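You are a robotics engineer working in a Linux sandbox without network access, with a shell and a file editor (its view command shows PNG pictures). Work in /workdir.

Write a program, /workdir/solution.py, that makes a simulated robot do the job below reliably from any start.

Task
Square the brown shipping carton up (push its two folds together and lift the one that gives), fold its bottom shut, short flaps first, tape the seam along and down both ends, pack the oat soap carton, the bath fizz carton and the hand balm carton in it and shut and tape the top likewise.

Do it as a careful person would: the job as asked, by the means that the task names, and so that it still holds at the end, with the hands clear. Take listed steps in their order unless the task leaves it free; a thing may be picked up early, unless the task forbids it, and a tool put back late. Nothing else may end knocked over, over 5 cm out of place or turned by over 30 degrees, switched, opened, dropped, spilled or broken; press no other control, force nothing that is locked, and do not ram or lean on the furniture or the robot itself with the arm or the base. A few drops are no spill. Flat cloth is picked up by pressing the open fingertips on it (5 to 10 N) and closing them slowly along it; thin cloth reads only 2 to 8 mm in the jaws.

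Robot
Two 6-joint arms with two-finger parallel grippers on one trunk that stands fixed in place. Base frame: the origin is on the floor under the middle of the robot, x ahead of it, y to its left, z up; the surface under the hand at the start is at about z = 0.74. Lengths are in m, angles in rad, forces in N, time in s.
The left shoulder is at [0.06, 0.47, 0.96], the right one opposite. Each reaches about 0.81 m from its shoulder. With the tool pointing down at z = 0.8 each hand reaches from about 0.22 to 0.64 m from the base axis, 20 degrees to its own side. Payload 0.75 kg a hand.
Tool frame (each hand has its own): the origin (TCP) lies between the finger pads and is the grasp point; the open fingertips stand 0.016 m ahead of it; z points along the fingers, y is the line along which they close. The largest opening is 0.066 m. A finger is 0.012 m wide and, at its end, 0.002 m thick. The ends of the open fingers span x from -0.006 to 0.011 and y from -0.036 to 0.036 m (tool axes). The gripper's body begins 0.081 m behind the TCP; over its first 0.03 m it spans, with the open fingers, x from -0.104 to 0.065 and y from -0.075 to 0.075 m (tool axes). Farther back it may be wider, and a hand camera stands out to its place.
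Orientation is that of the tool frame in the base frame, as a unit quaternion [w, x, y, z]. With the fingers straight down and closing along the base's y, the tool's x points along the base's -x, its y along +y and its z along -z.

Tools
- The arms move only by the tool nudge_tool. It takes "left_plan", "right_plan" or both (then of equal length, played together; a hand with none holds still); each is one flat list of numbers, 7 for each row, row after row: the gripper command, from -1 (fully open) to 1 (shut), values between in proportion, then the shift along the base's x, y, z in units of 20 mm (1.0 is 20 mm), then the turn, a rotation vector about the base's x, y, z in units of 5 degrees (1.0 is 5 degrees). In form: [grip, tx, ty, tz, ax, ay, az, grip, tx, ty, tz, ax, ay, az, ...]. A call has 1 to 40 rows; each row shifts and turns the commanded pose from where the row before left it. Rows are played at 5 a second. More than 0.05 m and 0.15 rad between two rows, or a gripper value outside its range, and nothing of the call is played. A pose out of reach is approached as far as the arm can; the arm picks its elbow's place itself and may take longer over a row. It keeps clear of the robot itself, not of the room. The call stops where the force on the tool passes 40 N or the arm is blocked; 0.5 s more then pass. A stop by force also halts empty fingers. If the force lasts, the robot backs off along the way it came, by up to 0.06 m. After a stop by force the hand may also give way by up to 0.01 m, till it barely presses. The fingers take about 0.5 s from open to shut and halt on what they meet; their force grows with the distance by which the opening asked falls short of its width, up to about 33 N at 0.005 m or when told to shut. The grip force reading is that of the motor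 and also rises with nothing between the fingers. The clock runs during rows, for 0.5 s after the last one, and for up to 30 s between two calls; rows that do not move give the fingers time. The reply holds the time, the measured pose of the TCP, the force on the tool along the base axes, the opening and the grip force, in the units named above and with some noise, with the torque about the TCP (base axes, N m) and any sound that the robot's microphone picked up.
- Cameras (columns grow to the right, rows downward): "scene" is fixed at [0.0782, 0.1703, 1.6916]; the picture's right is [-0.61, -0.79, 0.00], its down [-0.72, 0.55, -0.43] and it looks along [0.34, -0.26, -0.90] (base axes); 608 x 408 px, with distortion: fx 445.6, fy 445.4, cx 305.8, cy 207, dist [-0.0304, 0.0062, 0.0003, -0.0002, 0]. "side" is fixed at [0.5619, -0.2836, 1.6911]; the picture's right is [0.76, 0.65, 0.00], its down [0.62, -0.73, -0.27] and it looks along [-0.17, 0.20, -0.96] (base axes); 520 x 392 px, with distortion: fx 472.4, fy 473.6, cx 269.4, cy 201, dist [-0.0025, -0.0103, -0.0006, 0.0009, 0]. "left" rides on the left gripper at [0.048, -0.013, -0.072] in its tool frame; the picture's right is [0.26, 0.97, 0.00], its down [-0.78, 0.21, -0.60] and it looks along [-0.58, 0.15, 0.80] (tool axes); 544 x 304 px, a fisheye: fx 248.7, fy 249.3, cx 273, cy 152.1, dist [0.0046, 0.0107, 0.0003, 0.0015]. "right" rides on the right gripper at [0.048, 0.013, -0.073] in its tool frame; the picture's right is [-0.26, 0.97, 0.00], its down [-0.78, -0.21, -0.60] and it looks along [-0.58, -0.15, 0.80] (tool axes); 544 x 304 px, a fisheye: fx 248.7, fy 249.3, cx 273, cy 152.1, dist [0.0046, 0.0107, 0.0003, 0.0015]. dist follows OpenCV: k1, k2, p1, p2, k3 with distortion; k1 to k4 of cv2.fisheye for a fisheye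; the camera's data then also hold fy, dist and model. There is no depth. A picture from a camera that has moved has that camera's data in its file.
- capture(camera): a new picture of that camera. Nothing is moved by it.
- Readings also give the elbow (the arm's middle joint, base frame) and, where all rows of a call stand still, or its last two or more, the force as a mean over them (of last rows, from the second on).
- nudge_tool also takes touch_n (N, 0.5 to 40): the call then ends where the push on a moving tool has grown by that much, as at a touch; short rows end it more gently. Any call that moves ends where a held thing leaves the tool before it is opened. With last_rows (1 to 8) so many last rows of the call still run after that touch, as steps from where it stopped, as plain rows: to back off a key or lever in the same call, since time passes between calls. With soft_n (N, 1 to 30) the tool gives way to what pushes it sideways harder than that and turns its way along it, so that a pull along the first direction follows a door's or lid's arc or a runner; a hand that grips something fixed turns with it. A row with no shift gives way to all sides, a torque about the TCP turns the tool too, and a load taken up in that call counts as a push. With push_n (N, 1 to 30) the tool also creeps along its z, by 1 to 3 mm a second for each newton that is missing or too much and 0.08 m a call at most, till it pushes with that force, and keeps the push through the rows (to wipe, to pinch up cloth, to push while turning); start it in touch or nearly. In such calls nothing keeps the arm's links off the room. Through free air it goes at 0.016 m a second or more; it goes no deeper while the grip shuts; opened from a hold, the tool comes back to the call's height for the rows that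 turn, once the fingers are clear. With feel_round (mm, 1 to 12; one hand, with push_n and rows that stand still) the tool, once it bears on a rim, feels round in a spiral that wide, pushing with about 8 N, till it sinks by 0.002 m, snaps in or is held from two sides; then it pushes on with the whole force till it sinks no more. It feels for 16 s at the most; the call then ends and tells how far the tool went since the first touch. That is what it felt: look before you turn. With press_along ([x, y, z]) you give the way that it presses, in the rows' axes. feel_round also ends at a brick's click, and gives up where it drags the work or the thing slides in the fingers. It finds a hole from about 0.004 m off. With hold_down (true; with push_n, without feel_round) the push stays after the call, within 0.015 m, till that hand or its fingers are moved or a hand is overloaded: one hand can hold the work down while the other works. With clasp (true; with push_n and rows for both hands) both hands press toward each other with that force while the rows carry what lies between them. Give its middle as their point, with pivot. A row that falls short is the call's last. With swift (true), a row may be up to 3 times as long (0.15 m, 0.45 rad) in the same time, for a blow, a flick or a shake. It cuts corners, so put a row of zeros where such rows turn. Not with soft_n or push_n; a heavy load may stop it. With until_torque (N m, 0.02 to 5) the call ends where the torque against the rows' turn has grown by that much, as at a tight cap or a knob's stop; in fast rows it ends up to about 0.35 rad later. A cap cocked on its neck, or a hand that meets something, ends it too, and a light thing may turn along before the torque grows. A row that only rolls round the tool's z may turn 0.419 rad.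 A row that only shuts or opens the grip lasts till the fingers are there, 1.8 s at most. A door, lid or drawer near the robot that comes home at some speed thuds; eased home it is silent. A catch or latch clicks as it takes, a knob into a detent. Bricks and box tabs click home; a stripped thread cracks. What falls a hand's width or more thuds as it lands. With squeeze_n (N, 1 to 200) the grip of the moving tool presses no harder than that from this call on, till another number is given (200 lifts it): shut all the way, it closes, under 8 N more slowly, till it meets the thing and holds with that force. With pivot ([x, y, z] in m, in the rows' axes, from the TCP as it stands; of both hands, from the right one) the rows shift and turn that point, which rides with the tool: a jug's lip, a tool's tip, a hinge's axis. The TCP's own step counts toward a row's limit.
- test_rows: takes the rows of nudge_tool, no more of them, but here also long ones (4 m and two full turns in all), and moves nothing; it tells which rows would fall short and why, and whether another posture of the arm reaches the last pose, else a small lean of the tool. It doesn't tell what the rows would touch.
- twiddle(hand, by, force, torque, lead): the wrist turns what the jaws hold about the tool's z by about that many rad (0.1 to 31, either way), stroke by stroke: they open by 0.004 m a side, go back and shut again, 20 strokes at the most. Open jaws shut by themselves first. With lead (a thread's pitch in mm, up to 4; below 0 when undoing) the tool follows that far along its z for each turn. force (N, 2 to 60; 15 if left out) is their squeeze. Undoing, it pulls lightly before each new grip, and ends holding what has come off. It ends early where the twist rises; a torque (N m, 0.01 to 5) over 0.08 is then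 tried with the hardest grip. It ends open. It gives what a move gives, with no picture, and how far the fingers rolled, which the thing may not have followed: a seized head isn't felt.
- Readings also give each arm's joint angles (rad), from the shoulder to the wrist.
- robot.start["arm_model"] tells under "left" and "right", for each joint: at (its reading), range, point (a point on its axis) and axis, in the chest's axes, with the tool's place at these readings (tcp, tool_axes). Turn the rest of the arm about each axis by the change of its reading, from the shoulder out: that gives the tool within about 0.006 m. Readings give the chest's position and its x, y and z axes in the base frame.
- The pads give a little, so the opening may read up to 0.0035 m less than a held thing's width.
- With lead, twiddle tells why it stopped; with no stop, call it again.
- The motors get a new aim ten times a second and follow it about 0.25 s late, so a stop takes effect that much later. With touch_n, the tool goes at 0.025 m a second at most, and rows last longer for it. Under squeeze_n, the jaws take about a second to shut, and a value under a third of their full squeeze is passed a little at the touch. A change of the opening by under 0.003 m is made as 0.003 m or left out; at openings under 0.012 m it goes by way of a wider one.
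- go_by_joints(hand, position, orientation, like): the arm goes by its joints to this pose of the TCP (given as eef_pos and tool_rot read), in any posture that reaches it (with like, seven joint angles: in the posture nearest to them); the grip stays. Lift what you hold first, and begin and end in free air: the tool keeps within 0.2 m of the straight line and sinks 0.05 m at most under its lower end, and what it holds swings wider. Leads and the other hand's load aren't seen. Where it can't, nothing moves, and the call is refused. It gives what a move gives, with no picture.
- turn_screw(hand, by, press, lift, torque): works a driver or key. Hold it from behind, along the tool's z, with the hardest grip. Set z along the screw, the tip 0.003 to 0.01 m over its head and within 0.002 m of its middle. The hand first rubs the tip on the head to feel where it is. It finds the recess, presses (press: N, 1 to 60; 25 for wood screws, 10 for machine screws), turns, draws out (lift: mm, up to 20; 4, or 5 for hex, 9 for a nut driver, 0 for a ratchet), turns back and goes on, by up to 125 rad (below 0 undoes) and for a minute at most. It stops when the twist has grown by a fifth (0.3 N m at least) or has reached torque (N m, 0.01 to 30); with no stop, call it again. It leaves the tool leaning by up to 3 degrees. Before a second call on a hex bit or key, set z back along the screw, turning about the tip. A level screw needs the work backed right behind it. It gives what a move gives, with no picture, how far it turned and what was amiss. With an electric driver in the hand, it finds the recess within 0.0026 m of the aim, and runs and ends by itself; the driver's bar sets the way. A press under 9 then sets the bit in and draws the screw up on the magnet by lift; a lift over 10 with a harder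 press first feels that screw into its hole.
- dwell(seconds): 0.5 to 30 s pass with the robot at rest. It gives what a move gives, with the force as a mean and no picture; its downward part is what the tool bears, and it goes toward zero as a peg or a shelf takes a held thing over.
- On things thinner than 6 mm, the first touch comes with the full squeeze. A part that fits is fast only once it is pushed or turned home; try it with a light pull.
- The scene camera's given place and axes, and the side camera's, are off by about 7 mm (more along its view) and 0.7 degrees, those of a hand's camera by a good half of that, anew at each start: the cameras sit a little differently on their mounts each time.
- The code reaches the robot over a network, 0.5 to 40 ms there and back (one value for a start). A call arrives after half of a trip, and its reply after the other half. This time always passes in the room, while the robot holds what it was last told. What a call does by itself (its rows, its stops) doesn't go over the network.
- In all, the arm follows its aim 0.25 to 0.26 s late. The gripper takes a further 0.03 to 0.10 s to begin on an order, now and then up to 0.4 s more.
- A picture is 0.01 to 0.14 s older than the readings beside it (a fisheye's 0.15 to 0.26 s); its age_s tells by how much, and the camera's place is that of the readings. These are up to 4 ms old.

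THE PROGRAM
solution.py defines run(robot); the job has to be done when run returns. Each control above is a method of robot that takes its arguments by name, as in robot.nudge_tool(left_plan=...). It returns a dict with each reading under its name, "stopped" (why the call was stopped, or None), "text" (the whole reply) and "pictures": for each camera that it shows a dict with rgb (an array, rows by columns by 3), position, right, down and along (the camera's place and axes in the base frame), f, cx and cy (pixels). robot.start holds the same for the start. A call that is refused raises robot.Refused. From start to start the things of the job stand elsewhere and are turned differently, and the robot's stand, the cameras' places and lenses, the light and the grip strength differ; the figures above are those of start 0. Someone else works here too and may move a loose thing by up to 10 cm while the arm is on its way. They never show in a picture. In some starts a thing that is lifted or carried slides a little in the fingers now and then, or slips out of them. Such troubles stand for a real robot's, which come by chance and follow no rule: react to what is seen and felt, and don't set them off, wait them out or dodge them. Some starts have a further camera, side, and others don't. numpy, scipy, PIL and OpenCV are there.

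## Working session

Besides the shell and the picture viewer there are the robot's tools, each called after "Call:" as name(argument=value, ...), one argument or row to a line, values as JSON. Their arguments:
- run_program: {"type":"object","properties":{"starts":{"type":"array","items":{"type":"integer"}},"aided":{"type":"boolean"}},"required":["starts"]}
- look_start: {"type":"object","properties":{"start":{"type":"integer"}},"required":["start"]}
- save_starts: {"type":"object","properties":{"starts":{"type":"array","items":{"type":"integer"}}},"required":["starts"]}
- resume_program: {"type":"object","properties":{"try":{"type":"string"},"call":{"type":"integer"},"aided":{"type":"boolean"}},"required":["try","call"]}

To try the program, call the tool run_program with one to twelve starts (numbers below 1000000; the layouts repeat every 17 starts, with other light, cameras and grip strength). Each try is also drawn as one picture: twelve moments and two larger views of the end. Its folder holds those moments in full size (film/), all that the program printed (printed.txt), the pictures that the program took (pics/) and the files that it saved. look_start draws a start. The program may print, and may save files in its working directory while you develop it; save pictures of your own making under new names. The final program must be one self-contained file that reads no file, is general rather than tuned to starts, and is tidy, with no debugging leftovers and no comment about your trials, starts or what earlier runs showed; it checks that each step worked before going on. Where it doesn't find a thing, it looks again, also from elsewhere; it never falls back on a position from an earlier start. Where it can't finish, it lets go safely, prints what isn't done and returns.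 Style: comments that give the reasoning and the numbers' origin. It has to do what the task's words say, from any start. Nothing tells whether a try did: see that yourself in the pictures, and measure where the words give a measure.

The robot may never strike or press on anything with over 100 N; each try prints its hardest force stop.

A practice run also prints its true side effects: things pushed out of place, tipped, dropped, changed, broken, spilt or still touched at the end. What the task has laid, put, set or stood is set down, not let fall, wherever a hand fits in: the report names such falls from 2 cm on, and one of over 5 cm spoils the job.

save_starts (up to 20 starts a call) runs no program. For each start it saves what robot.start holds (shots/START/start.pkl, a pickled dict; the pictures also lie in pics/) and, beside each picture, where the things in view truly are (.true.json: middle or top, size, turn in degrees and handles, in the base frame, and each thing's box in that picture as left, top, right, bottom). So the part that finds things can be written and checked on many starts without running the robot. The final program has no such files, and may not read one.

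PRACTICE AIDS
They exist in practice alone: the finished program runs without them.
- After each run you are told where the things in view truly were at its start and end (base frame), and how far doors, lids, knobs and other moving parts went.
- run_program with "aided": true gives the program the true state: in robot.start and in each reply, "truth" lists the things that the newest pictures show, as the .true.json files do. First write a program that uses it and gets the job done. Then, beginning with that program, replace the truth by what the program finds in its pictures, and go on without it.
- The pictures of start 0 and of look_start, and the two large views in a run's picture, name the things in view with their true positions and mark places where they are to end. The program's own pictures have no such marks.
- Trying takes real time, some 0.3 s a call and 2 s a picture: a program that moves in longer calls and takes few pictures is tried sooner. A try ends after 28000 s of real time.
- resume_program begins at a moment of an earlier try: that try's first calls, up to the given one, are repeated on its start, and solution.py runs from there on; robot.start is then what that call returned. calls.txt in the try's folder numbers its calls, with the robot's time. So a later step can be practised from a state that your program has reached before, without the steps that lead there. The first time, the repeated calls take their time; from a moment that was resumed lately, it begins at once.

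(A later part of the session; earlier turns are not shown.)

```bash
cd /workdir && cat src/20_arm.py
```

```text
# ======================================================================================
# The arms
# ======================================================================================

# Link lengths and joint ranges are those of robot.start["arm_model"]. The reading's third
# joint is fixed at zero and left out. All poses in this program are of the fingertips.
UPPER_ARM = vec(0.0595, 0, 0.3)
FOREARM, WRIST_TO_TIP, TCP_TO_TIP = 0.3, 0.216, 0.016
CRANK = np.arctan2(UPPER_ARM[0], UPPER_ARM[2])
LOWEST = vec(-3.054, -1.815, CRANK + 10 * DEG, -3.054, -1.833, -3.054)  # elbow never straight
HIGHEST = vec(3.054, 1.222, 3.107, 3.054, 2.199, 3.054)
SWING = vec(0.5, 0.5, 0.4, 0.2, 0.2, 0.12)  # about how far the hand moves for each joint's radian
WIDEST = 0.066

# The joints act as springs with dry friction. STIFFNESS (N m per rad) is the force reading
# over the joints' lag; DRAG is the lag that is left after a move in free air.
STIFFNESS = vec(68, 220, 260, 54, 86, 13)
DRAG = vec(0.2, 0.5, 0.4, 0.1, 0.2, 0.1) * DEG
SAG = 8.0  # the arms also droop as if this weight hung from the wrist
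# The weight of such an arm, lumped at elbow, wrist and fingertips, and the torque (N m) that
# the shoulder can just lift. A stretched arm with the tape gun in its hand exceeds that.
OWN_WEIGHT, STALL = vec(8.6, 8.2, 3.2), 10.1
NO_LOAD = np.zeros(3), 0.0
A_TOUCH = 13  # newtons: more than the force reading jumps in free air, when the friction changes sides

# The right gripper, measured in pictures, in mm from the fingertips along the tool's axes.
# The left one is its mirror image.
GRIPPER = np.vstack([Block(vec(*low) / 1000, vec(*high) / 1000).skin() for low, high in (
    ((-35, -75, -118), (30, 75, -97)),     # finger rail
    ((30, 0, -114), (65, 28, -78)),        # hand camera
    ((-42, -25, -151), (20, 25, -116)),    # motor
    ((-122, -28, -154), (-40, 28, -114)),  # bracket with a second, larger camera
    ((-30, -36, -231), (30, 36, -151)))])  # wrist
# One finger: a chisel of 12 x 2 mm that swells to 56 x 26 mm over its first 54 mm.
FINGER = np.array([(side * (0.006 + 0.022 * swell), back * (0.002 + 0.024 * swell), -depth)
                   for depth in np.arange(0, 0.098, 0.009)
                   for swell in [min(1, depth / 0.054)]
                   for side in (-1, 0, 1) for back in (0, 1)])
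SLEEVE = 0.028 * Rz(np.arange(8) * np.pi / 4) @ X  # a ring round the forearm

# Where the hand cameras nominally sit, in the same axes (from the cameras' own data).
MOUNT = {"left": Frame(vec(0.048, -0.013, -0.089), turned([-0.544, -0.419, 1.264])),
         "right": Frame(vec(0.048, 0.013, -0.089), turned([-0.448, -0.583, 1.760]))}


@dataclass(frozen=True)
class Aim:
    """What a hand is to do: fingertip place, tool axes, opening, and a force to exert."""

    tip: np.ndarray
    R: np.ndarray
    gap: float = 0.0
    push: np.ndarray = field(default_factory=lambda: np.zeros(3))

    def but(self, **changes):
        return replace(self, **changes)

    def shifted(self, step):
        return replace(self, tip=self.tip + step)

    def toward(self, other, part):
        return Aim(self.tip + part * (other.tip - self.tip),
                   turned(part * turn_of(other.R @ self.R.T)) @ self.R,
                   self.gap + part * (other.gap - self.gap),
                   self.push + part * (other.push - self.push))

    def within(self, frame, swivel=0.0, spin=0.0):
        """This aim was given in `frame`; the same in the base frame. The hand may also be
        turned (degrees) about the upright through its tips, and about its own axis."""
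        R = Rz(swivel * DEG) @ self.R @ Rz(spin * DEG) if swivel or spin else self.R
        return Aim(frame(*self.tip), frame.R @ R, self.gap, frame.R @ self.push)


class Arm:
    """One arm: its kinematics, its calibration, its last readings and its last order."""

    def __init__(self, name):
        self.name = name
        self.side = 1 if name == "right" else -1  # also the end of the carton that it works at
        self.shoulder = vec(0.06, -0.47 * self.side, 0.96)
        # Six joint offsets, the camera's shift and turn on its mount, the base's shift.
        self.errors = np.zeros(15)
        self.slack = np.zeros(6)    # -1 to 1: which way each joint's friction last resisted
        self.bias = np.zeros(6)     # correction of place and turn, found by `Rig.trim`
        self.contact = np.zeros(3)  # the point that does the work, in the tool's axes
        self.load = NO_LOAD         # (middle in the tool's axes, weight) of a held thing
        self.held = None            # points on it, in the tool's axes
        self.cargo = None           # its name
        self.put_back = None        # a function that takes it back to where it lay
        self.aim = self.wanted = self.ordered = self.accepted = None
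        self.angles = self.residue = self.force = self.gap = None

    # ---- kinematics

    def links(self, q, nominal=False):
        """Fingertip frame, then a point on each joint's axis and that axis."""
        shoulder = self.shoulder if nominal else self.shoulder + self.errors[12:]
        upper = Rz(self.side * q[0]) @ Ry(q[1])
        fore = upper @ Ry(q[2])
        rolled = fore @ Rz(self.side * q[3])
        R = rolled @ Ry(q[4]) @ Rz(self.side * q[5])
        elbow = shoulder + upper @ UPPER_ARM
        wrist = elbow + FOREARM * fore[:, 2]
        points = np.array([shoulder, shoulder, elbow, elbow, wrist, wrist])
        axes = np.array([self.side * Z, upper[:, 1], upper[:, 1], self.side * fore[:, 2],
                         rolled[:, 1], self.side * R[:, 2]])
        return Frame(wrist + WRIST_TO_TIP * R[:, 2], R), points, axes

    def jacobian(self, q, point):
        _, points, axes = self.links(q)
        return np.vstack([np.cross(axes, point - points).T, axes.T])

    def solve(self, tip, R, bend=1):
        """Joint angles for one pose or many. `bend` is the sign of the wrist's bend."""
        x, y, z = np.moveaxis(tip - WRIST_TO_TIP * R[..., 2] - self.shoulder - self.errors[12:], -1, 0)
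        upper, out = length(UPPER_ARM), np.hypot(x, y)
        cosine = (out ** 2 + z ** 2 - upper ** 2 - FOREARM ** 2) / (2 * upper * FOREARM)
        elbow = np.arccos(np.clip(cosine, -1, 1))
        waist = np.arctan2(y, x)
        lift = np.arctan2(out, z) - np.arctan2(FOREARM * np.sin(elbow), upper + FOREARM * np.cos(elbow))
        M = Ry(-lift - elbow) @ Rz(-waist) @ R
        return np.stack([self.side * waist, lift - CRANK, elbow + CRANK,
                         self.side * np.arctan2(bend * M[..., 1, 2], bend * M[..., 0, 2]),
                         bend * np.arccos(np.clip(M[..., 2, 2], -1, 1)),
                         self.side * np.arctan2(bend * M[..., 2, 1], -bend * M[..., 2, 0])], -1)

    def room(self, q):
        """The least angle left to a joint's end, or to a straight wrist (which is singular)."""
        read = q - self.errors[:6]
        return min(np.min(read - LOWEST), np.min(HIGHEST - read), np.min(np.abs(read[..., 4])))

    def comfortable(self, q):
        """Whether a posture is fit to be chosen freely. A nearly straight elbow can snap through."""
        return self.room(q) > 5 * DEG and q[2] > CRANK + 35 * DEG

    def reserve(self, q, load):
        """The torque that the shoulder has left for lifting."""
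        hand, points, axes = self.links(q)
        levers = np.vstack([points[2], points[4], hand.p, hand(*load[0])]) - points[0]
        return STALL - np.r_[OWN_WEIGHT, load[1]] @ np.cross(Z, levers) @ axes[1]

    def best_bend(self, aims):
        """The room along a path, and the bend that gives it. A joint that jumps has none.
        With 12 degrees of room, the present bend is kept."""
        tips, turns = np.array([a.tip for a in aims]), np.array([a.R for a in aims])
        paths = {bend: self.solve(tips, turns, bend) for bend in (self.bend, -self.bend)}
        return max(((-1 if (np.abs(np.diff(q, axis=0)) > np.pi / 2).any() else self.room(q), bend) for bend, q in paths.items()),
                   key=lambda choice: min(choice[0], 12 * DEG))

    def shape(self, q, gap, held, bare=0.0):
        """Points on forearm, gripper and what it holds, without the fingers' first `bare` m."""
        hand, (_, _, elbow, _, wrist, _), axes = self.links(q)
        finger = FINGER[FINGER[:, 2] <= -bare] + gap / 2 * Y
        own = [GRIPPER * (1, self.side, 1), finger, finger * (1, -1, 1)]
        if held is not None:
            own.append(held)
        ring = SLEEVE @ axes_from(axes[3], axes[2]).T
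        forearm = np.linspace(elbow, wrist, 12)[:, None] + ring
        return np.vstack([hand.world(np.vstack(own)), forearm.reshape(-1, 3)])

    def cloud(self):
        """The arm's present shape, ready for asking distances."""
        return cKDTree(self.shape(self.q, self.gap, self.held))

    # ---- readings

    def take(self, reply):
        self.angles = np.delete(reply[self.name + "_joint angles"], 2)
        tcp = self.links(self.angles, nominal=True)[0](0, 0, -TCP_TO_TIP)
        self.residue = reply[self.name + "_eef_pos"] - tcp  # the place is read more finely
        self.force = np.array(reply[self.name + "_wrist_force"])
        self.gap = reply[self.name + "_width"]

    @property
    def q(self):
        return self.angles + self.errors[:6]

    @property
    def frame(self):
        hand = self.links(self.q)[0]
        return Frame(hand.p + self.residue, hand.R)

    @property
    def tip(self):
        return self.frame.p

    @property
    def bend(self):
        return 1 if self.wanted[4] >= 0 else -1

    @property
    def miss(self):
        """How far the working point and the tool's turn are from the aim."""
        place = Frame(self.aim.tip, self.aim.R)(*self.contact) - self.frame(*self.contact)
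        return np.r_[place, turn_of(self.aim.R @ self.frame.R.T)]

    @property
    def busy(self):
        return self.aim.push.any()

    def accept_pose(self):
        """After a stop, the robot's order is the pose that the arm has reached."""
        self.aim = Aim(self.tip, self.frame.R, self.aim.gap if self.aim else min(self.gap, WIDEST))
        self.wanted, self.ordered = self.q, self.links(self.angles, nominal=True)[0]
        self.bias, self.slack = np.zeros(6), np.zeros(6)
        self.accepted = self.aim, self.wanted, self.ordered, self.slack

    def forget_held(self):
        self.contact, self.load = np.zeros(3), NO_LOAD
        self.held = self.cargo = self.put_back = None

    # ---- orders

    def order(self, aim, bend=None):
        """The joint angles and the pose to ask for, so that the true hand does `aim`."""
        R = turned(self.bias[3:]) @ aim.R
        tip = aim.tip + self.bias[:3] + (aim.R - R) @ self.contact
        q = min((self.solve(tip, R, b) for b in ([bend] if bend else [1, -1])),
                key=lambda option: np.abs(option - self.wanted).sum())
        # A force comes from winding the joints' springs up by its torque. The robot takes a
        # lag of 0.13 rad for a blocked arm.
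        forces = (self.contact, aim.push), (-WRIST_TO_TIP * Z, SAG * Z), (self.load[0], self.load[1] * Z)
        torque = sum(force @ self.jacobian(q, tip + R @ point)[:3] for point, force in forces)
        q = q + np.clip(torque / STIFFNESS, -0.105, 0.105)
        # Friction changes sides within the first quarter of a degree of a joint's move.
        self.slack = np.clip(self.slack + (q - self.wanted) / (0.25 * DEG), -1, 1)
        self.aim, self.wanted = aim, q
        angles = q - self.errors[:6] + self.slack * DRAG
        self.ordered = self.links(angles, nominal=True)[0]
        return angles, self.ordered


def listed(way):
    return way if isinstance(way, list) else [way]


def tcp_of(frame):
    return frame(0, 0, -TCP_TO_TIP)


def parked(arm):
    """High up and out at the side, where a hand is in nobody's way; and the wrist's bend there."""
    return Aim(vec(0.3, -0.45 * arm.side, 1.03), DOWN, arm.aim.gap), 1


class Rig:
    """Both arms, and the blocks that they have to keep clear of."""

    def __init__(self, robot):
        self.robot = robot
        self.left, self.right = self.arms = Arm("left"), Arm("right")
        self.sounds = ""
        self.random = np.random.default_rng(0)
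        # The robot's platform overhangs the table, 0.1 m higher, up to x = 0.183.
        self.things = {"table": [Block((0, -1, 0.5), (1.2, 1, TABLE))],
                       "platform": [Block((-0.25, -0.65, 0.77), (0.186, 0.65, 0.842))]}
        for arm in self.arms:
            arm.take(robot.start)
            arm.accept_pose()

    def blocks(self, *without):
        return [b for name, blocks in self.things.items() if name not in without for b in blocks]

    def other(self, arm):
        return self.left if arm is self.right else self.right

    def call(self, control, **arguments):
        """Use one of the robot's controls, and keep the arms' orders in step with the robot's."""
        try:
            reply = getattr(self.robot, control)(**arguments)
        except self.robot.Refused as why:
            for arm in self.arms:
                arm.aim, arm.wanted, arm.ordered, arm.slack = arm.accepted
            raise Refusal(f"the robot refused a move: {why}") from None
        self.sounds += "".join(line for line in reply["text"].split("\n") if "heard" in line)
        if "left_eef_pos" not in reply:
            return reply
        for arm in self.arms:
            arm.take(reply)
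            aim, bias = arm.aim, arm.bias
            if reply["stopped"] or f"{arm.name} hand out of reach" in reply["text"]:
                arm.accept_pose()
            if arm.name + "_plan" not in arguments and arguments.get("hand") != arm.name:
                arm.aim, arm.bias = aim, bias  # a bystander takes its aim up again
            arm.accepted = arm.aim, arm.wanted, arm.ordered, arm.slack
        for arm in self.arms:
            # Nothing that is carried is under 19 mm thick.
            if arm.held is not None and (arm.gap < 0.012 or f"({arm.name} hand): the held thing" in (reply["stopped"] or "")):
                name, points = arm.cargo, arm.frame.world(arm.held)
                self.things[name] = [Block(vec(*points.min(0)[:2], TABLE), vec(*points.max(0)[:2], TABLE + 0.06))]
                arm.forget_held()
                raise Trouble(f"the {name} slipped out of the {arm.name} hand")
        return reply

    def move(self, ways, step=0.02, turn=5 * DEG, rest=1, **options):
        """Lead one hand or both through aims, {arm: aim or list of aims}, in straight lines.

        A row takes 0.2 s, so `step` and `turn` set the speed; `rest` rows stand still at the end.
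        """
        ways = {arm: [arm.aim] + listed(way) for arm, way in ways.items()}
        rows = []
        for legs in zip(*(zip(way, way[1:]) for way in ways.values())):
            count = 1 + int(max(max(length(b.tip - a.tip) / step, length(turn_of(b.R @ a.R.T)) / turn,
                                    length(b.push - a.push) / 3) for a, b in legs) - 1e-6)
            rows += [[a.toward(b, (k + 1) / count) for a, b in legs] for k in range(count)]
        rows += rows[-1:] * rest
        while rows:
            plans, sent = {arm: [] for arm in ways}, []
            while rows and len(sent) < 34:  # a call takes 40 rows at the most
                sent += self.add_row(plans, rows[0]) * [rows.pop(0)]
            stopped = self.call("nudge_tool", **{a.name + "_plan": p for a, p in plans.items()}, **options)["stopped"]
            if stopped:
                for arm in self.arms:
                    if arm.busy:  # the stop has taken its force off as well
                        self.move({arm: arm.aim}, rest=0)
                # The robot also stops when a flap that was only pinched leaves the fingers.
                if "held thing" not in stopped:
                    raise Trouble(stopped)
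                row = re.search(r"row (\d+)", stopped)
                rows[:0] = sent[int(row[1]):] if row else []

    @staticmethod
    def add_row(plans, aims):
        """Add a row for each hand, in nudge_tool's units. Returns into how many it had to be cut."""
        steps = []
        for arm, aim in zip(plans, aims):
            before = arm.ordered
            after = arm.order(aim)[1]
            steps.append((tcp_of(after) - tcp_of(before), turn_of(after.R @ before.R.T)))
        count = 1 + int(max(max(length(shift) / 0.045, length(turn) / 0.14) for shift, turn in steps))
        for plan, aim, (shift, turn) in zip(plans.values(), aims, steps):
            grip = np.clip(1 - 2 * aim.gap / WIDEST, -1, 1)
            plan += [float(n) for n in (grip, *shift / count / 0.02, *turn / count / (5 * DEG))] * count
        return count

    def trim(self, *arms, tries=2, within=0.0015, only=None, at_most=0.025):
        """Correct the orders by what the hands still miss; `only` along one direction or two."""
        for _ in range(tries):
            todo = []
            for arm in arms:
                miss = arm.miss if only is None else np.r_[np.atleast_2d(only) @ arm.miss[:3] @ np.atleast_2d(only), 0, 0, 0]
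                if length(miss[:3]) > at_most:
                    raise Trouble(f"something holds the {arm.name} hand back")
                if length(miss[:3]) > within or length(miss[3:]) > 1 * DEG:
                    arm.bias = arm.bias + miss
                    todo.append(arm)
            if not todo:
                return
            self.move({arm: arm.aim for arm in todo}, rest=2)

    def bear(self, arm, normal, tries=3):
        """In contact the surface decides where the tips are. Move the order along its normal
        to there, so that the hand presses with just the force of its aim."""
        for _ in range(tries):
            if abs(arm.miss[:3] @ normal) > 0.012:
                raise Trouble(f"the {arm.name} hand does not bear on what it should")
            beyond = -(arm.miss + arm.bias)[:3] @ normal
            if abs(beyond) > 0.0007:
                arm.bias = arm.bias + np.r_[beyond * normal, 0, 0, 0]
                self.move({arm: arm.aim}, rest=2)

    def grip(self, arm, gap, **options):
        self.move({arm: arm.aim.but(gap=gap)}, rest=2, **options)

    # ---- moves through free air

    def travel(self, goals):
        """Take hands to aims, {arm: (aim, bend)}, by their joints and round whatever is in the way.

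        The hand with the easier way goes first. If there is none, a free hand makes room.
        """
        waiting, refusals = dict(goals), 0
        free = [arm for arm in self.arms if not arm.busy]
        while waiting:
            routes = ((arm, self.route(arm, *goal, attempts, straight=not refusals))
                      for attempts in (0, 40, 400) for arm, goal in waiting.items())
            arm, route = next(((arm, route) for arm, route in routes if route), (None, None))
            if route:
                try:
                    self.follow(arm, route, waiting[arm][0].gap)
                    del waiting[arm]
                except Refusal:
                    refusals += 1
                    if refusals > 3:
                        raise
            else:
                arm = next((arm for arm in free if self.other(arm) in waiting), None)
                route = arm and self.route(arm, *parked(arm), 400)
                if not route:
                    raise Trouble("the hands find no free way")
                self.follow(arm, route, arm.aim.gap)
            free = [other for other in free if other is not arm]

    def park(self, *arms):
        self.travel({arm: parked(arm) for arm in arms})

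    def follow(self, arm, route, gap):
        if abs(gap - arm.aim.gap) > 0.002:
            self.move({arm: arm.aim.but(gap=gap)}, rest=0)
        arm.bias = np.zeros(6)
        for start, end in zip(route, route[1:]):
            # Short legs keep go_by_joints on the line in joint space that was checked.
            stops = np.linspace(start, end, 2 + int(np.max(np.abs(end - start) / vec(45, 45, 45, 100, 70, 120) / DEG)))
            for here, there in zip(stops, stops[1:]):
                aims = [Aim(hand.p, hand.R, gap) for hand in (arm.links(q)[0] for q in np.linspace(here, there, 9)[1:])]
                try:
                    self.go_by_joints(arm, aims[-1], np.sign(there[4]))
                except Refusal:
                    # It wants more room than it needs. Rows can go the same way, but not through a straight wrist.
                    if here[4] * there[4] < 0:
                        raise
                    self.move({arm: aims}, step=0.03, turn=7 * DEG)

    def go_by_joints(self, arm, aim, bend):
        angles, ordered = arm.order(aim, bend)
        stopped = self.call("go_by_joints", hand=arm.name, position=tcp_of(ordered).tolist(),
                            orientation=np.roll(Rotation.from_matrix(ordered.R).as_quat(), 1).tolist(),
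                            like=np.insert(angles, 2, 0).tolist())["stopped"]
        if stopped:
            raise Trouble(stopped)

    def route(self, arm, aim, bend, attempts, straight=True):
        """Joint angles from here to an aim: straight if that is free, else over random stations."""
        blocks, neighbour = self.blocks(), self.other(arm).cloud()

        def margins(q):
            # As shares of what is wanted: 25 mm from things, 45 mm from the other arm, 0.5 N m.
            points = arm.shape(q, aim.gap, arm.held)
            return vec(clearance(points, blocks) / 0.025, neighbour.query(points, distance_upper_bound=0.06)[0].min() / 0.045,
                       arm.reserve(q, arm.load) / 0.5)

        start, goal = arm.solve(arm.aim.tip, arm.aim.R, arm.bend), arm.solve(aim.tip, aim.R, bend)
        if arm.room(goal) <= 0 or margins(goal)[1] < 0.33:
            return None
        ends = [(q, margins(q) - 0.12) for q in (start, goal)]

        def passable(a, b):
            # Near an end that has less than the whole margins itself, less will do.
            line = np.linspace(a, b, 3 + int(np.abs(b - a) @ SWING / 0.025))
            return all((margins(q) >= np.min([np.ones(3)] + [own + 1.2 * np.abs(q - end).max() for end, own in ends], 0)).all()
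                       for q in self.random.permutation(line))

        def station(near, scatter):
            hand = arm.links(near)[0]
            inward = (arm.shoulder - hand.p) * (1, 1, 0) * self.random.uniform(0, 0.3) * (arm.reserve(near, arm.load) < 1.5)
            q = arm.solve(hand.p + inward + self.random.uniform(0.03, 0.2) * Z, hand.R, np.sign(near[4]))
            return q + scatter * self.random.normal(size=6) * vec(0.3, 0.2, 0.2, 0.4, 0.3, 0.4)

        if straight and passable(start, goal):
            return [start, goal]
        trees = [[start]], [[goal]]
        for attempt in range(attempts):
            grown, facing = trees[attempt % 2], trees[1 - attempt % 2]
            branch = grown[self.random.integers(len(grown))]
            q = station(branch[-1], min(1.5, attempt / 40))
            x, _, z = arm.links(q)[0].p  # only over the table is the room known
            if len(branch) < 3 and x > 0.14 and z < 1.35 and arm.comfortable(q) and passable(branch[-1], q):
                grown.append(branch + [q])
                for match in sorted(facing, key=len)[:8]:
                    if passable(q, match[-1]):
                        return (branch + [q] + match[::-1])[::1 if attempt % 2 == 0 else -1]
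        return None
```

```bash
cd /workdir && for r in 083 069; do for d in runs/${r}_start*; do echo $d; grep "nu fold" $d/log.txt | grep -B1 -A3 "r\[.*w[0-9]* *$" >/dev/null; grep "nu fold:178[0-9]\|nu fold:1779" $d/log.txt | sed "s/ -0\([] ]\)/ 0\1/g; s/0\.\([0-9][0-9][0-9]\)/\1/g" | cut -c1-140; done; break; done | head -150
```

```text
runs/083_start102
#232 nu fold:1779 t329 l[360 -109 926] e[2 0 3][-0 0 -0] F[-0 -1 10] w0 | r[331 -152 921] e[2 0 2][0 0 0] F[2 3 5] w49 
#233 nu fold:1780 t332 r[330 -153 920] e[1 -1 1][0 0 -0] F[2 2 22] w24 
#234 nu fold:1782 t336 l[320 -101 926] e[8 4 3][-0 -1 0] F[-1 6 5] w66 
#235 nu fold:1783 t337 l[320 -106 925] e[8 0 3][0 0 1] F[-1 7 7] w66 
#236 nu fold:1785 t339 l[320 -105 925] e[8 0 6][-1 0 1] F[2 -4 23] w66 
#238 nu fold:1787 t343 r[341 -243 1.016] e[-1 -2 -1][-0 0 0] F[0 1 -2] w66 
#730 nu fold:1779 t1052 l[412 -126 852] e[1 1 1][0 0 -0] F[2 -3 10] w0 | r[381 -168 848] e[1 0 2][0 0 0] F[4 2 4] w42 
#731 nu fold:1780 t1053 r[382 -171 846] e[2 -2 0][-0 0 0] F[2 0 15] w27 
#732 nu fold:1782 t1057 l[384 -111 852] e[19 10 2][0 -1 1] F[5 0 6] w66 
#733 nu fold:1783 t1058 l[377 -124 852] e[12 -3 2][0 -1 2] F[1 7 7] w66 
#734 nu fold:1785 t1060 l[373 -121 851] e[8 -1 5][-1 0 1] F[6 -7 20] w66 
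#736 nu fold:1787 t1065 r[387 -259 943] e[0 -1 -1][-0 0 0] F[1 1 -2] w66 
runs/083_start103
#281 nu fold:1779 t382 l[371 -141 925] e[1 0 2][0 0 -0] F[-3 3 4] w0 | r[342 -182 921] e[0 2 2][0 0 0] F[2 4 5] w44 
#282 nu fold:1780 t384 r[342 -184 921] e[1 0 2][0 0 0] F[2 2 20] w32 
#283 nu fold:1782 t388 l[345 -128 926] e[20 10 4][0 -1 1] F[1 7 6] w66 
#284 nu fold:1783 t389 l[342 -140 926] e[17 -3 3][0 -1 2] F[2 8 7] w66 
#285 nu fold:1783 t390 l[338 -147 926] e[14 -10 3][0 -1 2] F[1 7 6] w66 
#286 nu fold:1785 t392 l[331 -139 925] e[6 -2 6][-1 -1 0] F[5 -11 21] w66 
#288 nu fold:1787 t396 r[355 -274 1.017] e[0 -1 0][-0 0 0] F[-0 0 -2] w66 
#825 nu fold:1779 t1159 l[412 -126 851] e[3 2 0][0 0 0] F[-0 2 9] w0 | r[379 -168 847] e[-0 2 1][0 0 0] F[2 2 4] w47 
#826 nu fold:1780 t1160 r[379 -170 847] e[0 1 0][0 0 0] F[2 1 18] w34 
#827 nu fold:1782 t1165 l[390 -108 851] e[26 14 1][-0 0 3] F[6 0 6] w65 
#890 nu fold:1779 t1252 l[414 -125 851] e[4 3 0][1 0 0] F[-2 5 6] w0 | r[380 -169 847] e[1 1 1][0 0 0] F[4 3 4] w47 
#891 nu fold:1780 t1254 r[380 -170 846] e[0 0 0][-0 0 0] F[1 0 20] w32 
#892 nu fold:1782 t1259 l[389 -109 851] e[24 13 1][0 -1 2] F[4 1 6] w66 
#929 nu fold:1779 t1311 l[412 -126 851] e[3 2 0][0 0 -0] F[4 -4 8] w0 | r[380 -170 847] e[1 0 1][0 0 0] F[4 2 4] w46 
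#930 nu fold:1780 t1313 r[379 -171 846] e[0 -1 0][-0 0 0] F[0 1 17] w34 
#931 nu fold:1782 t1318 l[386 -111 852] e[22 12 1][0 -1 1] F[2 3 7] w66 
#932 nu fold:1783 t1319 l[379 -126 852] e[14 -3 1][1 -1 2] F[1 6 6] w66 
#933 nu fold:1785 t1321 l[374 -121 851] e[10 1 5][-1 0 1] F[6 -8 17] w66 
#935 nu fold:1787 t1325 r[388 -261 944] e[-0 -1 0][0 0 0] F[1 0 -2] w66 
runs/083_start104
#229 nu fold:1779 t316 l[356 -152 924] e[1 1 1][0 0 -0] F[-2 3 6] w0 | r[327 -193 922] e[2 2 3][0 0 0] F[2 0 7] w45 
#230 nu fold:1780 t317 r[327 -195 920] e[1 0 1][0 0 0] F[0 1 18] w33 
#231 nu fold:1782 t322 l[316 -144 923] e[6 3 1][0 0 0] F[-1 3 5] w66 
#232 nu fold:1783 t323 l[317 -147 923] e[7 1 1][0 0 1] F[-1 7 6] w66 
#233 nu fold:1785 t325 l[317 -147 923] e[7 1 4][-1 0 1] F[3 -4 23] w66 
#235 nu fold:1787 t329 r[336 -284 1.017] e[-1 0 0][-0 0 0] F[-1 0 -2] w66 
runs/083_start105
#256 nu fold:1779 t358 l[369 -143 925] e[-0 0 2][-0 0 -0] F[1 -3 9] w0 | r[342 -188 919] e[0 0 0][0 0 -0] F[2 3 3] w46 
#257 nu fold:1780 t360 r[342 -189 919] e[1 -2 0][-0 0 0] F[1 0 16] w33 
#258 nu fold:1782 t364 l[339 -135 925] e[16 6 2][-0 -1 1] F[2 1 10] w66 
#259 nu fold:1783 t365 l[338 -143 925] e[15 -2 2][0 -1 2] F[-0 8 7] w66 
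#260 nu fold:1785 t367 l[335 -140 925] e[12 1 6][-1 -1 0] F[5 -7 21] w66 
#262 nu fold:1787 t371 r[356 -277 1.017] e[0 -1 0][-0 0 -0] F[0 1 -1] w66 
#775 nu fold:1779 t1121 l[409 -126 851] e[3 3 1][0 0 0] F[4 -5 8] w0 | r[376 -169 847] e[1 1 1][-0 0 0] F[2 1 4] w47 
#776 nu fold:1780 t1122 r[376 -172 845] e[1 -1 -2][-0 0 0] F[4 2 17] w32 
#777 nu fold:1782 t1126 l[374 -116 851] e[13 7 1][-0 -1 1] F[3 0 7] w66 
#778 nu fold:1783 t1127 l[373 -123 851] e[12 0 1][0 -1 1] F[0 6 8] w66 
#779 nu fold:1783 t1128 l[372 -127 851] e[11 -4 1][0 -1 2] F[0 7 6] w66 
#780 nu fold:1785 t1130 l[368 -124 851] e[8 -1 5][-1 0 1] F[3 -6 20] w66 
#782 nu fold:1787 t1135 r[387 -260 945] e[2 0 0][-0 0 0] F[1 0 -2] w66 
runs/083_start106
#226 nu fold:1779 t318 l[381 -130 923] e[-2 -1 0][0 0 0] F[-0 0 4] w0 | r[351 -168 924] e[-3 4 5][1 0 -0] F[2 3 7] w39 
#227 nu fold:1780 t320 r[350 -167 924] e[-3 5 5][1 0 0] F[-4 1 22] w27 
#228 nu fold:1782 t324 l[344 -121 922] e[6 4 -1][0 0 0] F[-1 3 4] w66 
#229 nu fold:1783 t325 l[344 -123 922] e[7 1 -1][1 0 1] F[-0 6 4] w66 
#230 nu fold:1785 t327 l[344 -124 921] e[7 1 3][-1 0 1] F[4 -5 22] w66 
#232 nu fold:1787 t332 r[366 -262 1.018] e[0 -1 1][0 0 0] F[1 0 -1] w66 
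runs/083_start109
#229 nu fold:1779 t320 l[358 -150 925] e[1 -1 2][-0 0 -0] F[2 -2 10] w0 | r[329 -192 921] e[0 0 3][0 0 0] F[0 2 4] w35 
#230 nu fold:1780 t321 r[329 -194 919] e[0 -1 1][-0 0 0] F[0 0 15] w16 
#231 nu fold:1782 t325 l[334 -135 925] e[23 11 3][0 -1 2] F[1 7 6] w66 
#232 nu fold:1783 t326 l[326 -150 925] e[15 -5 3][0 -1 2] F[1 7 6] w66 
#233 nu fold:1785 t328 l[321 -145 925] e[10 1 6][-1 -1 0] F[5 -10 22] w66 
#235 nu fold:1787 t333 r[344 -282 1.017] e[1 -1 0][-0 0 0] F[1 0 -2] w66 
#748 nu fold:1779 t1044 l[414 -121 851] e[4 2 1][-0 0 0] F[5 -9 6] w0 | r[380 -163 848] e[1 1 2][0 0 0] F[2 4 6] w41 
#749 nu fold:1780 t1046 r[379 -165 846] e[-1 -1 -1][-0 0 0] F[2 2 17] w18 
#750 nu fold:1782 t1049 l[372 -113 851] e[7 4 1][0 0 0] F[2 0 5] w66 
#751 nu fold:1783 t1050 l[372 -116 851] e[7 1 1][0 0 1] F[-2 8 8] w66 
#752 nu fold:1785 t1052 l[372 -116 851] e[8 1 4][-0 0 1] F[2 -3 21] w66 
#754 nu fold:1787 t1057 r[387 -255 943] e[-1 -1 -1][-0 0 0] F[-0 1 -2] w66 
runs/083_start110
#215 nu fold:1779 t307 l[366 -121 925] e[3 1 2][-0 0 0] F[2 -1 10] w0 | r[337 -168 920] e[1 -1 2][0 0 -0] F[2 1 4] w40 
#216 nu fold:1780 t308 r[337 -169 919] e[1 -1 1][0 0 0] F[1 0 16] w28 
#217 nu fold:1782 t312 l[340 -110 925] e[23 11 3][0 -1 2] F[3 4 7] w66 
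#218 nu fold:1783 t313 l[332 -127 925] e[15 -6 3][0 -1 2] F[1 6 7] w66 
#219 nu fold:1785 t315 l[327 -121 924] e[9 0 5][-1 0 1] F[5 -10 22] w66 
#221 nu fold:1787 t320 r[352 -256 1.016] e[-0 -1 -1][-0 0 0] F[-0 2 -2] w66 
#685 nu fold:1779 t995 l[410 -132 851] e[3 2 0][0 0 0] F[-2 2 5] w0 | r[376 -174 847] e[1 0 1][0 0 0] F[2 2 4] w42 
#686 nu fold:1780 t997 r[376 -176 845] e[1 -1 -1][-0 0 0] F[3 0 18] w25 
#687 nu fold:1782 t1001 l[386 -113 852] e[24 13 1][0 -1 2] F[5 1 5] w66 
#688 nu fold:1783 t1002 l[372 -133 851] e[10 -6 1][1 -1 2] F[-0 7 6] w66 
#689 nu fold:1785 t1004 l[365 -128 850] e[3 -2 4][-1 0 1] F[3 -7 18] w66 
#691 nu fold:1787 t1009 r[381 -266 943] e[-1 -1 -2][-0 0 0] F[1 0 -2] w66 
runs/083_start111
#250 nu fold:1779 t338 l[369 -139 925] e[2 0 2][0 0 -0] F[2 -4 8] w0 | r[339 -182 920] e[1 -1 1][-0 0 0] F[1 0 4] w25 
#251 nu fold:1780 t339 r[340 -184 919] e[2 -3 0][-0 0 0] F[3 1 16] w0 
#252 nu fold:1782 t343 l[330 -131 926] e[7 3 3][0 0 0] F[0 5 6] w66 
#253 nu fold:1783 t344 l[330 -134 925] e[8 1 3][0 0 1] F[-2 8 6] w66 
#254 nu fold:1785 t346 l[330 -134 925] e[8 1 6][-1 0 1] F[2 -1 21] w66 
#256 nu fold:1787 t350 r[350 -272 1.017] e[-1 -1 0][0 0 -0] F[0 0 -1] w66 
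#818 nu fold:1779 t1155 l[403 -132 851] e[-0 2 0][0 0 0] F[-5 6 5] w0 | r[376 -175 848] e[2 0 2][0 0 -0] F[1 1 4] w34 
#819 nu fold:1780 t1156 r[377 -179 845] e[3 -4 -1][-0 0 0] F[4 0 13] w8 
#820 nu fold:1782 t1160 l[370 -120 852] e[12 8 1][1 0 1] F[2 2 5] w66 
#821 nu fold:1783 t1161 l[368 -128 852] e[10 0 1][0 -1 1] F[-0 7 7] w66 
#822 nu fold:1785 t1163 l[367 -126 851] e[8 2 4][-1 0 1] F[4 -6 18] w66 
#824 nu fold:1787 t1168 r[384 -265 943] e[0 0 -1][0 0 0] F[-0 0 -2] w66 
#984 nu fold:1779 t1408 l[405 -134 851] e[1 0 1][0 0 -0] F[3 -5 7] w0 | r[374 -173 845] e[0 3 -1][0 0 0] F[2 5 6] w0 
#985 nu fold:1780 t1409 r[374 -174 845] e[0 2 -2][0 0 0] F[5 6 15] w0 
#986 nu fold:1782 t1414 l[375 -119 851] e[16 10 1][0 0 2] F[3 -1 5] w65 
#987 nu fold:1783 t1415 l[365 -133 851] e[7 -5 1][1 0 1] F[-1 7 6] w65 
#988 nu fold:1785 t1416 l[363 -130 851] e[5 -2 4][-1 0 1] F[4 -9 20] w66 
#990 nu fold:1787 t1421 r[383 -267 943] e[-1 -1 -1][-0 0 -0] F[0 0 -1] w66 
#1154 nu fold:1779 t1664 l[404 -133 851] e[1 1 1][0 0 -0] F[-3 6 10] w0 | r[372 -173 845] e[-1 3 -1][0 0 0] F[3 4 5] w0 
#1155 nu fold:1780 t1666 r[372 -174 845] e[-2 3 -1][0 0 0] F[5 5 10] w0 
#1156 nu fold:1782 t1670 l[376 -119 851] e[18 10 1][0 0 2] F[3 0 5] w66 
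#1157 nu fold:1783 t1671 l[367 -134 851] e[9 -5 1][0 0 2] F[1 7 7] w65 
#1158 nu fold:1785 t1673 l[363 -129 851] e[5 0 5][-1 0 0] F[3 -5 18] w66 
#1160 nu fold:1787 t1677 r[383 -266 944] e[-1 -1 -1][-0 0 0] F[-0 -1 -1] w66 
#1317 nu fold:1779 t1917 l[403 -133 851] e[1 1 1][0 0 -0] F[-0 1 6] w0 | r[374 -177 845] e[1 0 -1][0 0 0] F[4 3 4] w0 
#1318 nu fold:1780 t1918 r[374 -177 845] e[1 0 -2][-0 0 -0] F[6 5 13] w0 
#1319 nu fold:1782 t1922 l[369 -122 851] e[12 8 1][0 0 1] F[2 0 4] w66 
#1320 nu fold:1783 t1924 l[364 -132 851] e[7 -2 1][0 0 1] F[-1 8 7] w65 
#1321 nu fold:1785 t1925 l[362 -130 851] e[5 0 5][-1 0 1] F[2 -3 20] w66 
#1323 nu fold:1787 t1930 r[383 -266 945] e[-2 0 0][-0 0 0] F[1 0 -1] w66 
#1471 nu fold:1779 t2147 l[395 -126 851] e[1 0 0][-0 0 0] F[2 -2 12] w0 | r[365 -166 844] e[0 2 -2][-0 0 0] F[1 3 7] w0 
#1472 nu fold:1780 t2148 r[365 -167 845] e[-0 2 -2][-0 0 0] F[4 5 15] w0 
#1473 nu fold:1782 t2152 l[361 -114 851] e[13 7 1][0 0 1] F[1 3 3] w65 
#1474 nu fold:1783 t2153 l[357 -124 851] e[9 -3 1][0 0 1] F[-1 6 6] w65 
#1475 nu fold:1785 t2155 l[355 -122 851] e[7 0 4][-1 0 1] F[4 -8 18] w66 
#1477 nu fold:1787 t2159 r[379 -258 944] e[1 -1 0][0 0 0] F[-0 0 -2] w66 
runs/083_start112
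#226 nu fold:1779 t315 l[374 -142 927] e[1 0 4][-0 0 -0] F[1 -3 7] w0 | r[346 -187 919] e[1 -2 1][0 0 -0] F[2 2 4] w34 
#227 nu fold:1780 t316 r[346 -188 917] e[1 -3 -1][-0 0 0] F[1 1 15] w19 
#228 nu fold:1782 t320 l[355 -126 928] e[28 13 5][-0 0 3] F[2 5 7] w65 
runs/083_start115
#284 nu fold:1779 t388 l[374 -137 925] e[0 1 2][0 0 -0] F[1 -2 9] w0 | r[345 -180 922] e[1 1 3][1 0 0] F[1 1 7] w32 
#285 nu fold:1780 t389 r[344 -181 921] e[0 0 3][0 0 0] F[-0 0 18] w14 
#286 nu fold:1782 t393 l[338 -129 925] e[9 4 2][0 -1 0] F[-0 5 3] w66 
#287 nu fold:1783 t394 l[338 -132 924] e[9 1 2][0 0 1] F[-2 9 6] w66 
#288 nu fold:1783 t396 l[337 -137 924] e[9 -3 2][0 -1 1] F[-1 10 7] w66 
#289 nu fold:1785 t397 l[336 -134 924] e[8 -1 5][-1 0 1] F[6 -9 20] w66 
#291 nu fold:1787 t402 r[355 -271 1.016] e[-0 -1 -1][0 0 0] F[0 1 -2] w66 
#445 nu fold:1779 t626 l[367 -129 925] e[-1 -2 2][-0 0 -0] F[3 -6 11] w0 | r[339 -167 922] e[0 3 3][0 -1 0] F[3 4 7] w0 
#446 nu fold:1780 t628 r[339 -167 921] e[-0 3 2][0 0 0] F[2 4 18] w0 
#447 nu fold:1782 t632 l[327 -120 924] e[4 3 2][0 0 0] F[-2 6 5] w66 
#448 nu fold:1785 t633 l[327 -120 924] e[4 2 5][0 0 0] F[-1 3 25] w66 
#450 nu fold:1787 t638 r[350 -261 1.016] e[-1 -2 -1][0 0 0] F[-1 0 -2] w66 
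#982 nu fold:1779 t1391 l[412 -122 851] e[4 2 0][0 0 0] F[-0 1 4] w0 | r[375 -164 848] e[-1 2 2][0 0 0] F[1 2 4] w9 
#983 nu fold:1780 t1392 r[374 -164 847] e[-1 2 1][0 0 0] F[2 4 16] w0 
#984 nu fold:1782 t1397 l[372 -111 851] e[9 6 0][0 0 1] F[1 -1 6] w66 
#985 nu fold:1783 t1398 l[372 -115 851] e[9 2 0][1 0 1] F[-1 9 6] w66 
#986 nu fold:1783 t1399 l[372 -119 851] e[8 -2 0][1 0 1] F[1 8 7] w66 
#987 nu fold:1785 t1401 l[370 -118 850] e[7 -1 4][-0 0 0] F[4 -7 19] w66 
#989 nu fold:1787 t1405 r[380 -256 944] e[-1 -1 -1][-0 0 0] F[1 1 -2] w66 
runs/083_start116
#244 nu fold:1779 t372 l[356 -148 924] e[2 1 1][0 0 -0] F[-1 1 4] w0 | r[327 -192 921] e[2 0 3][0 -1 0] F[2 4 6] w42 
```

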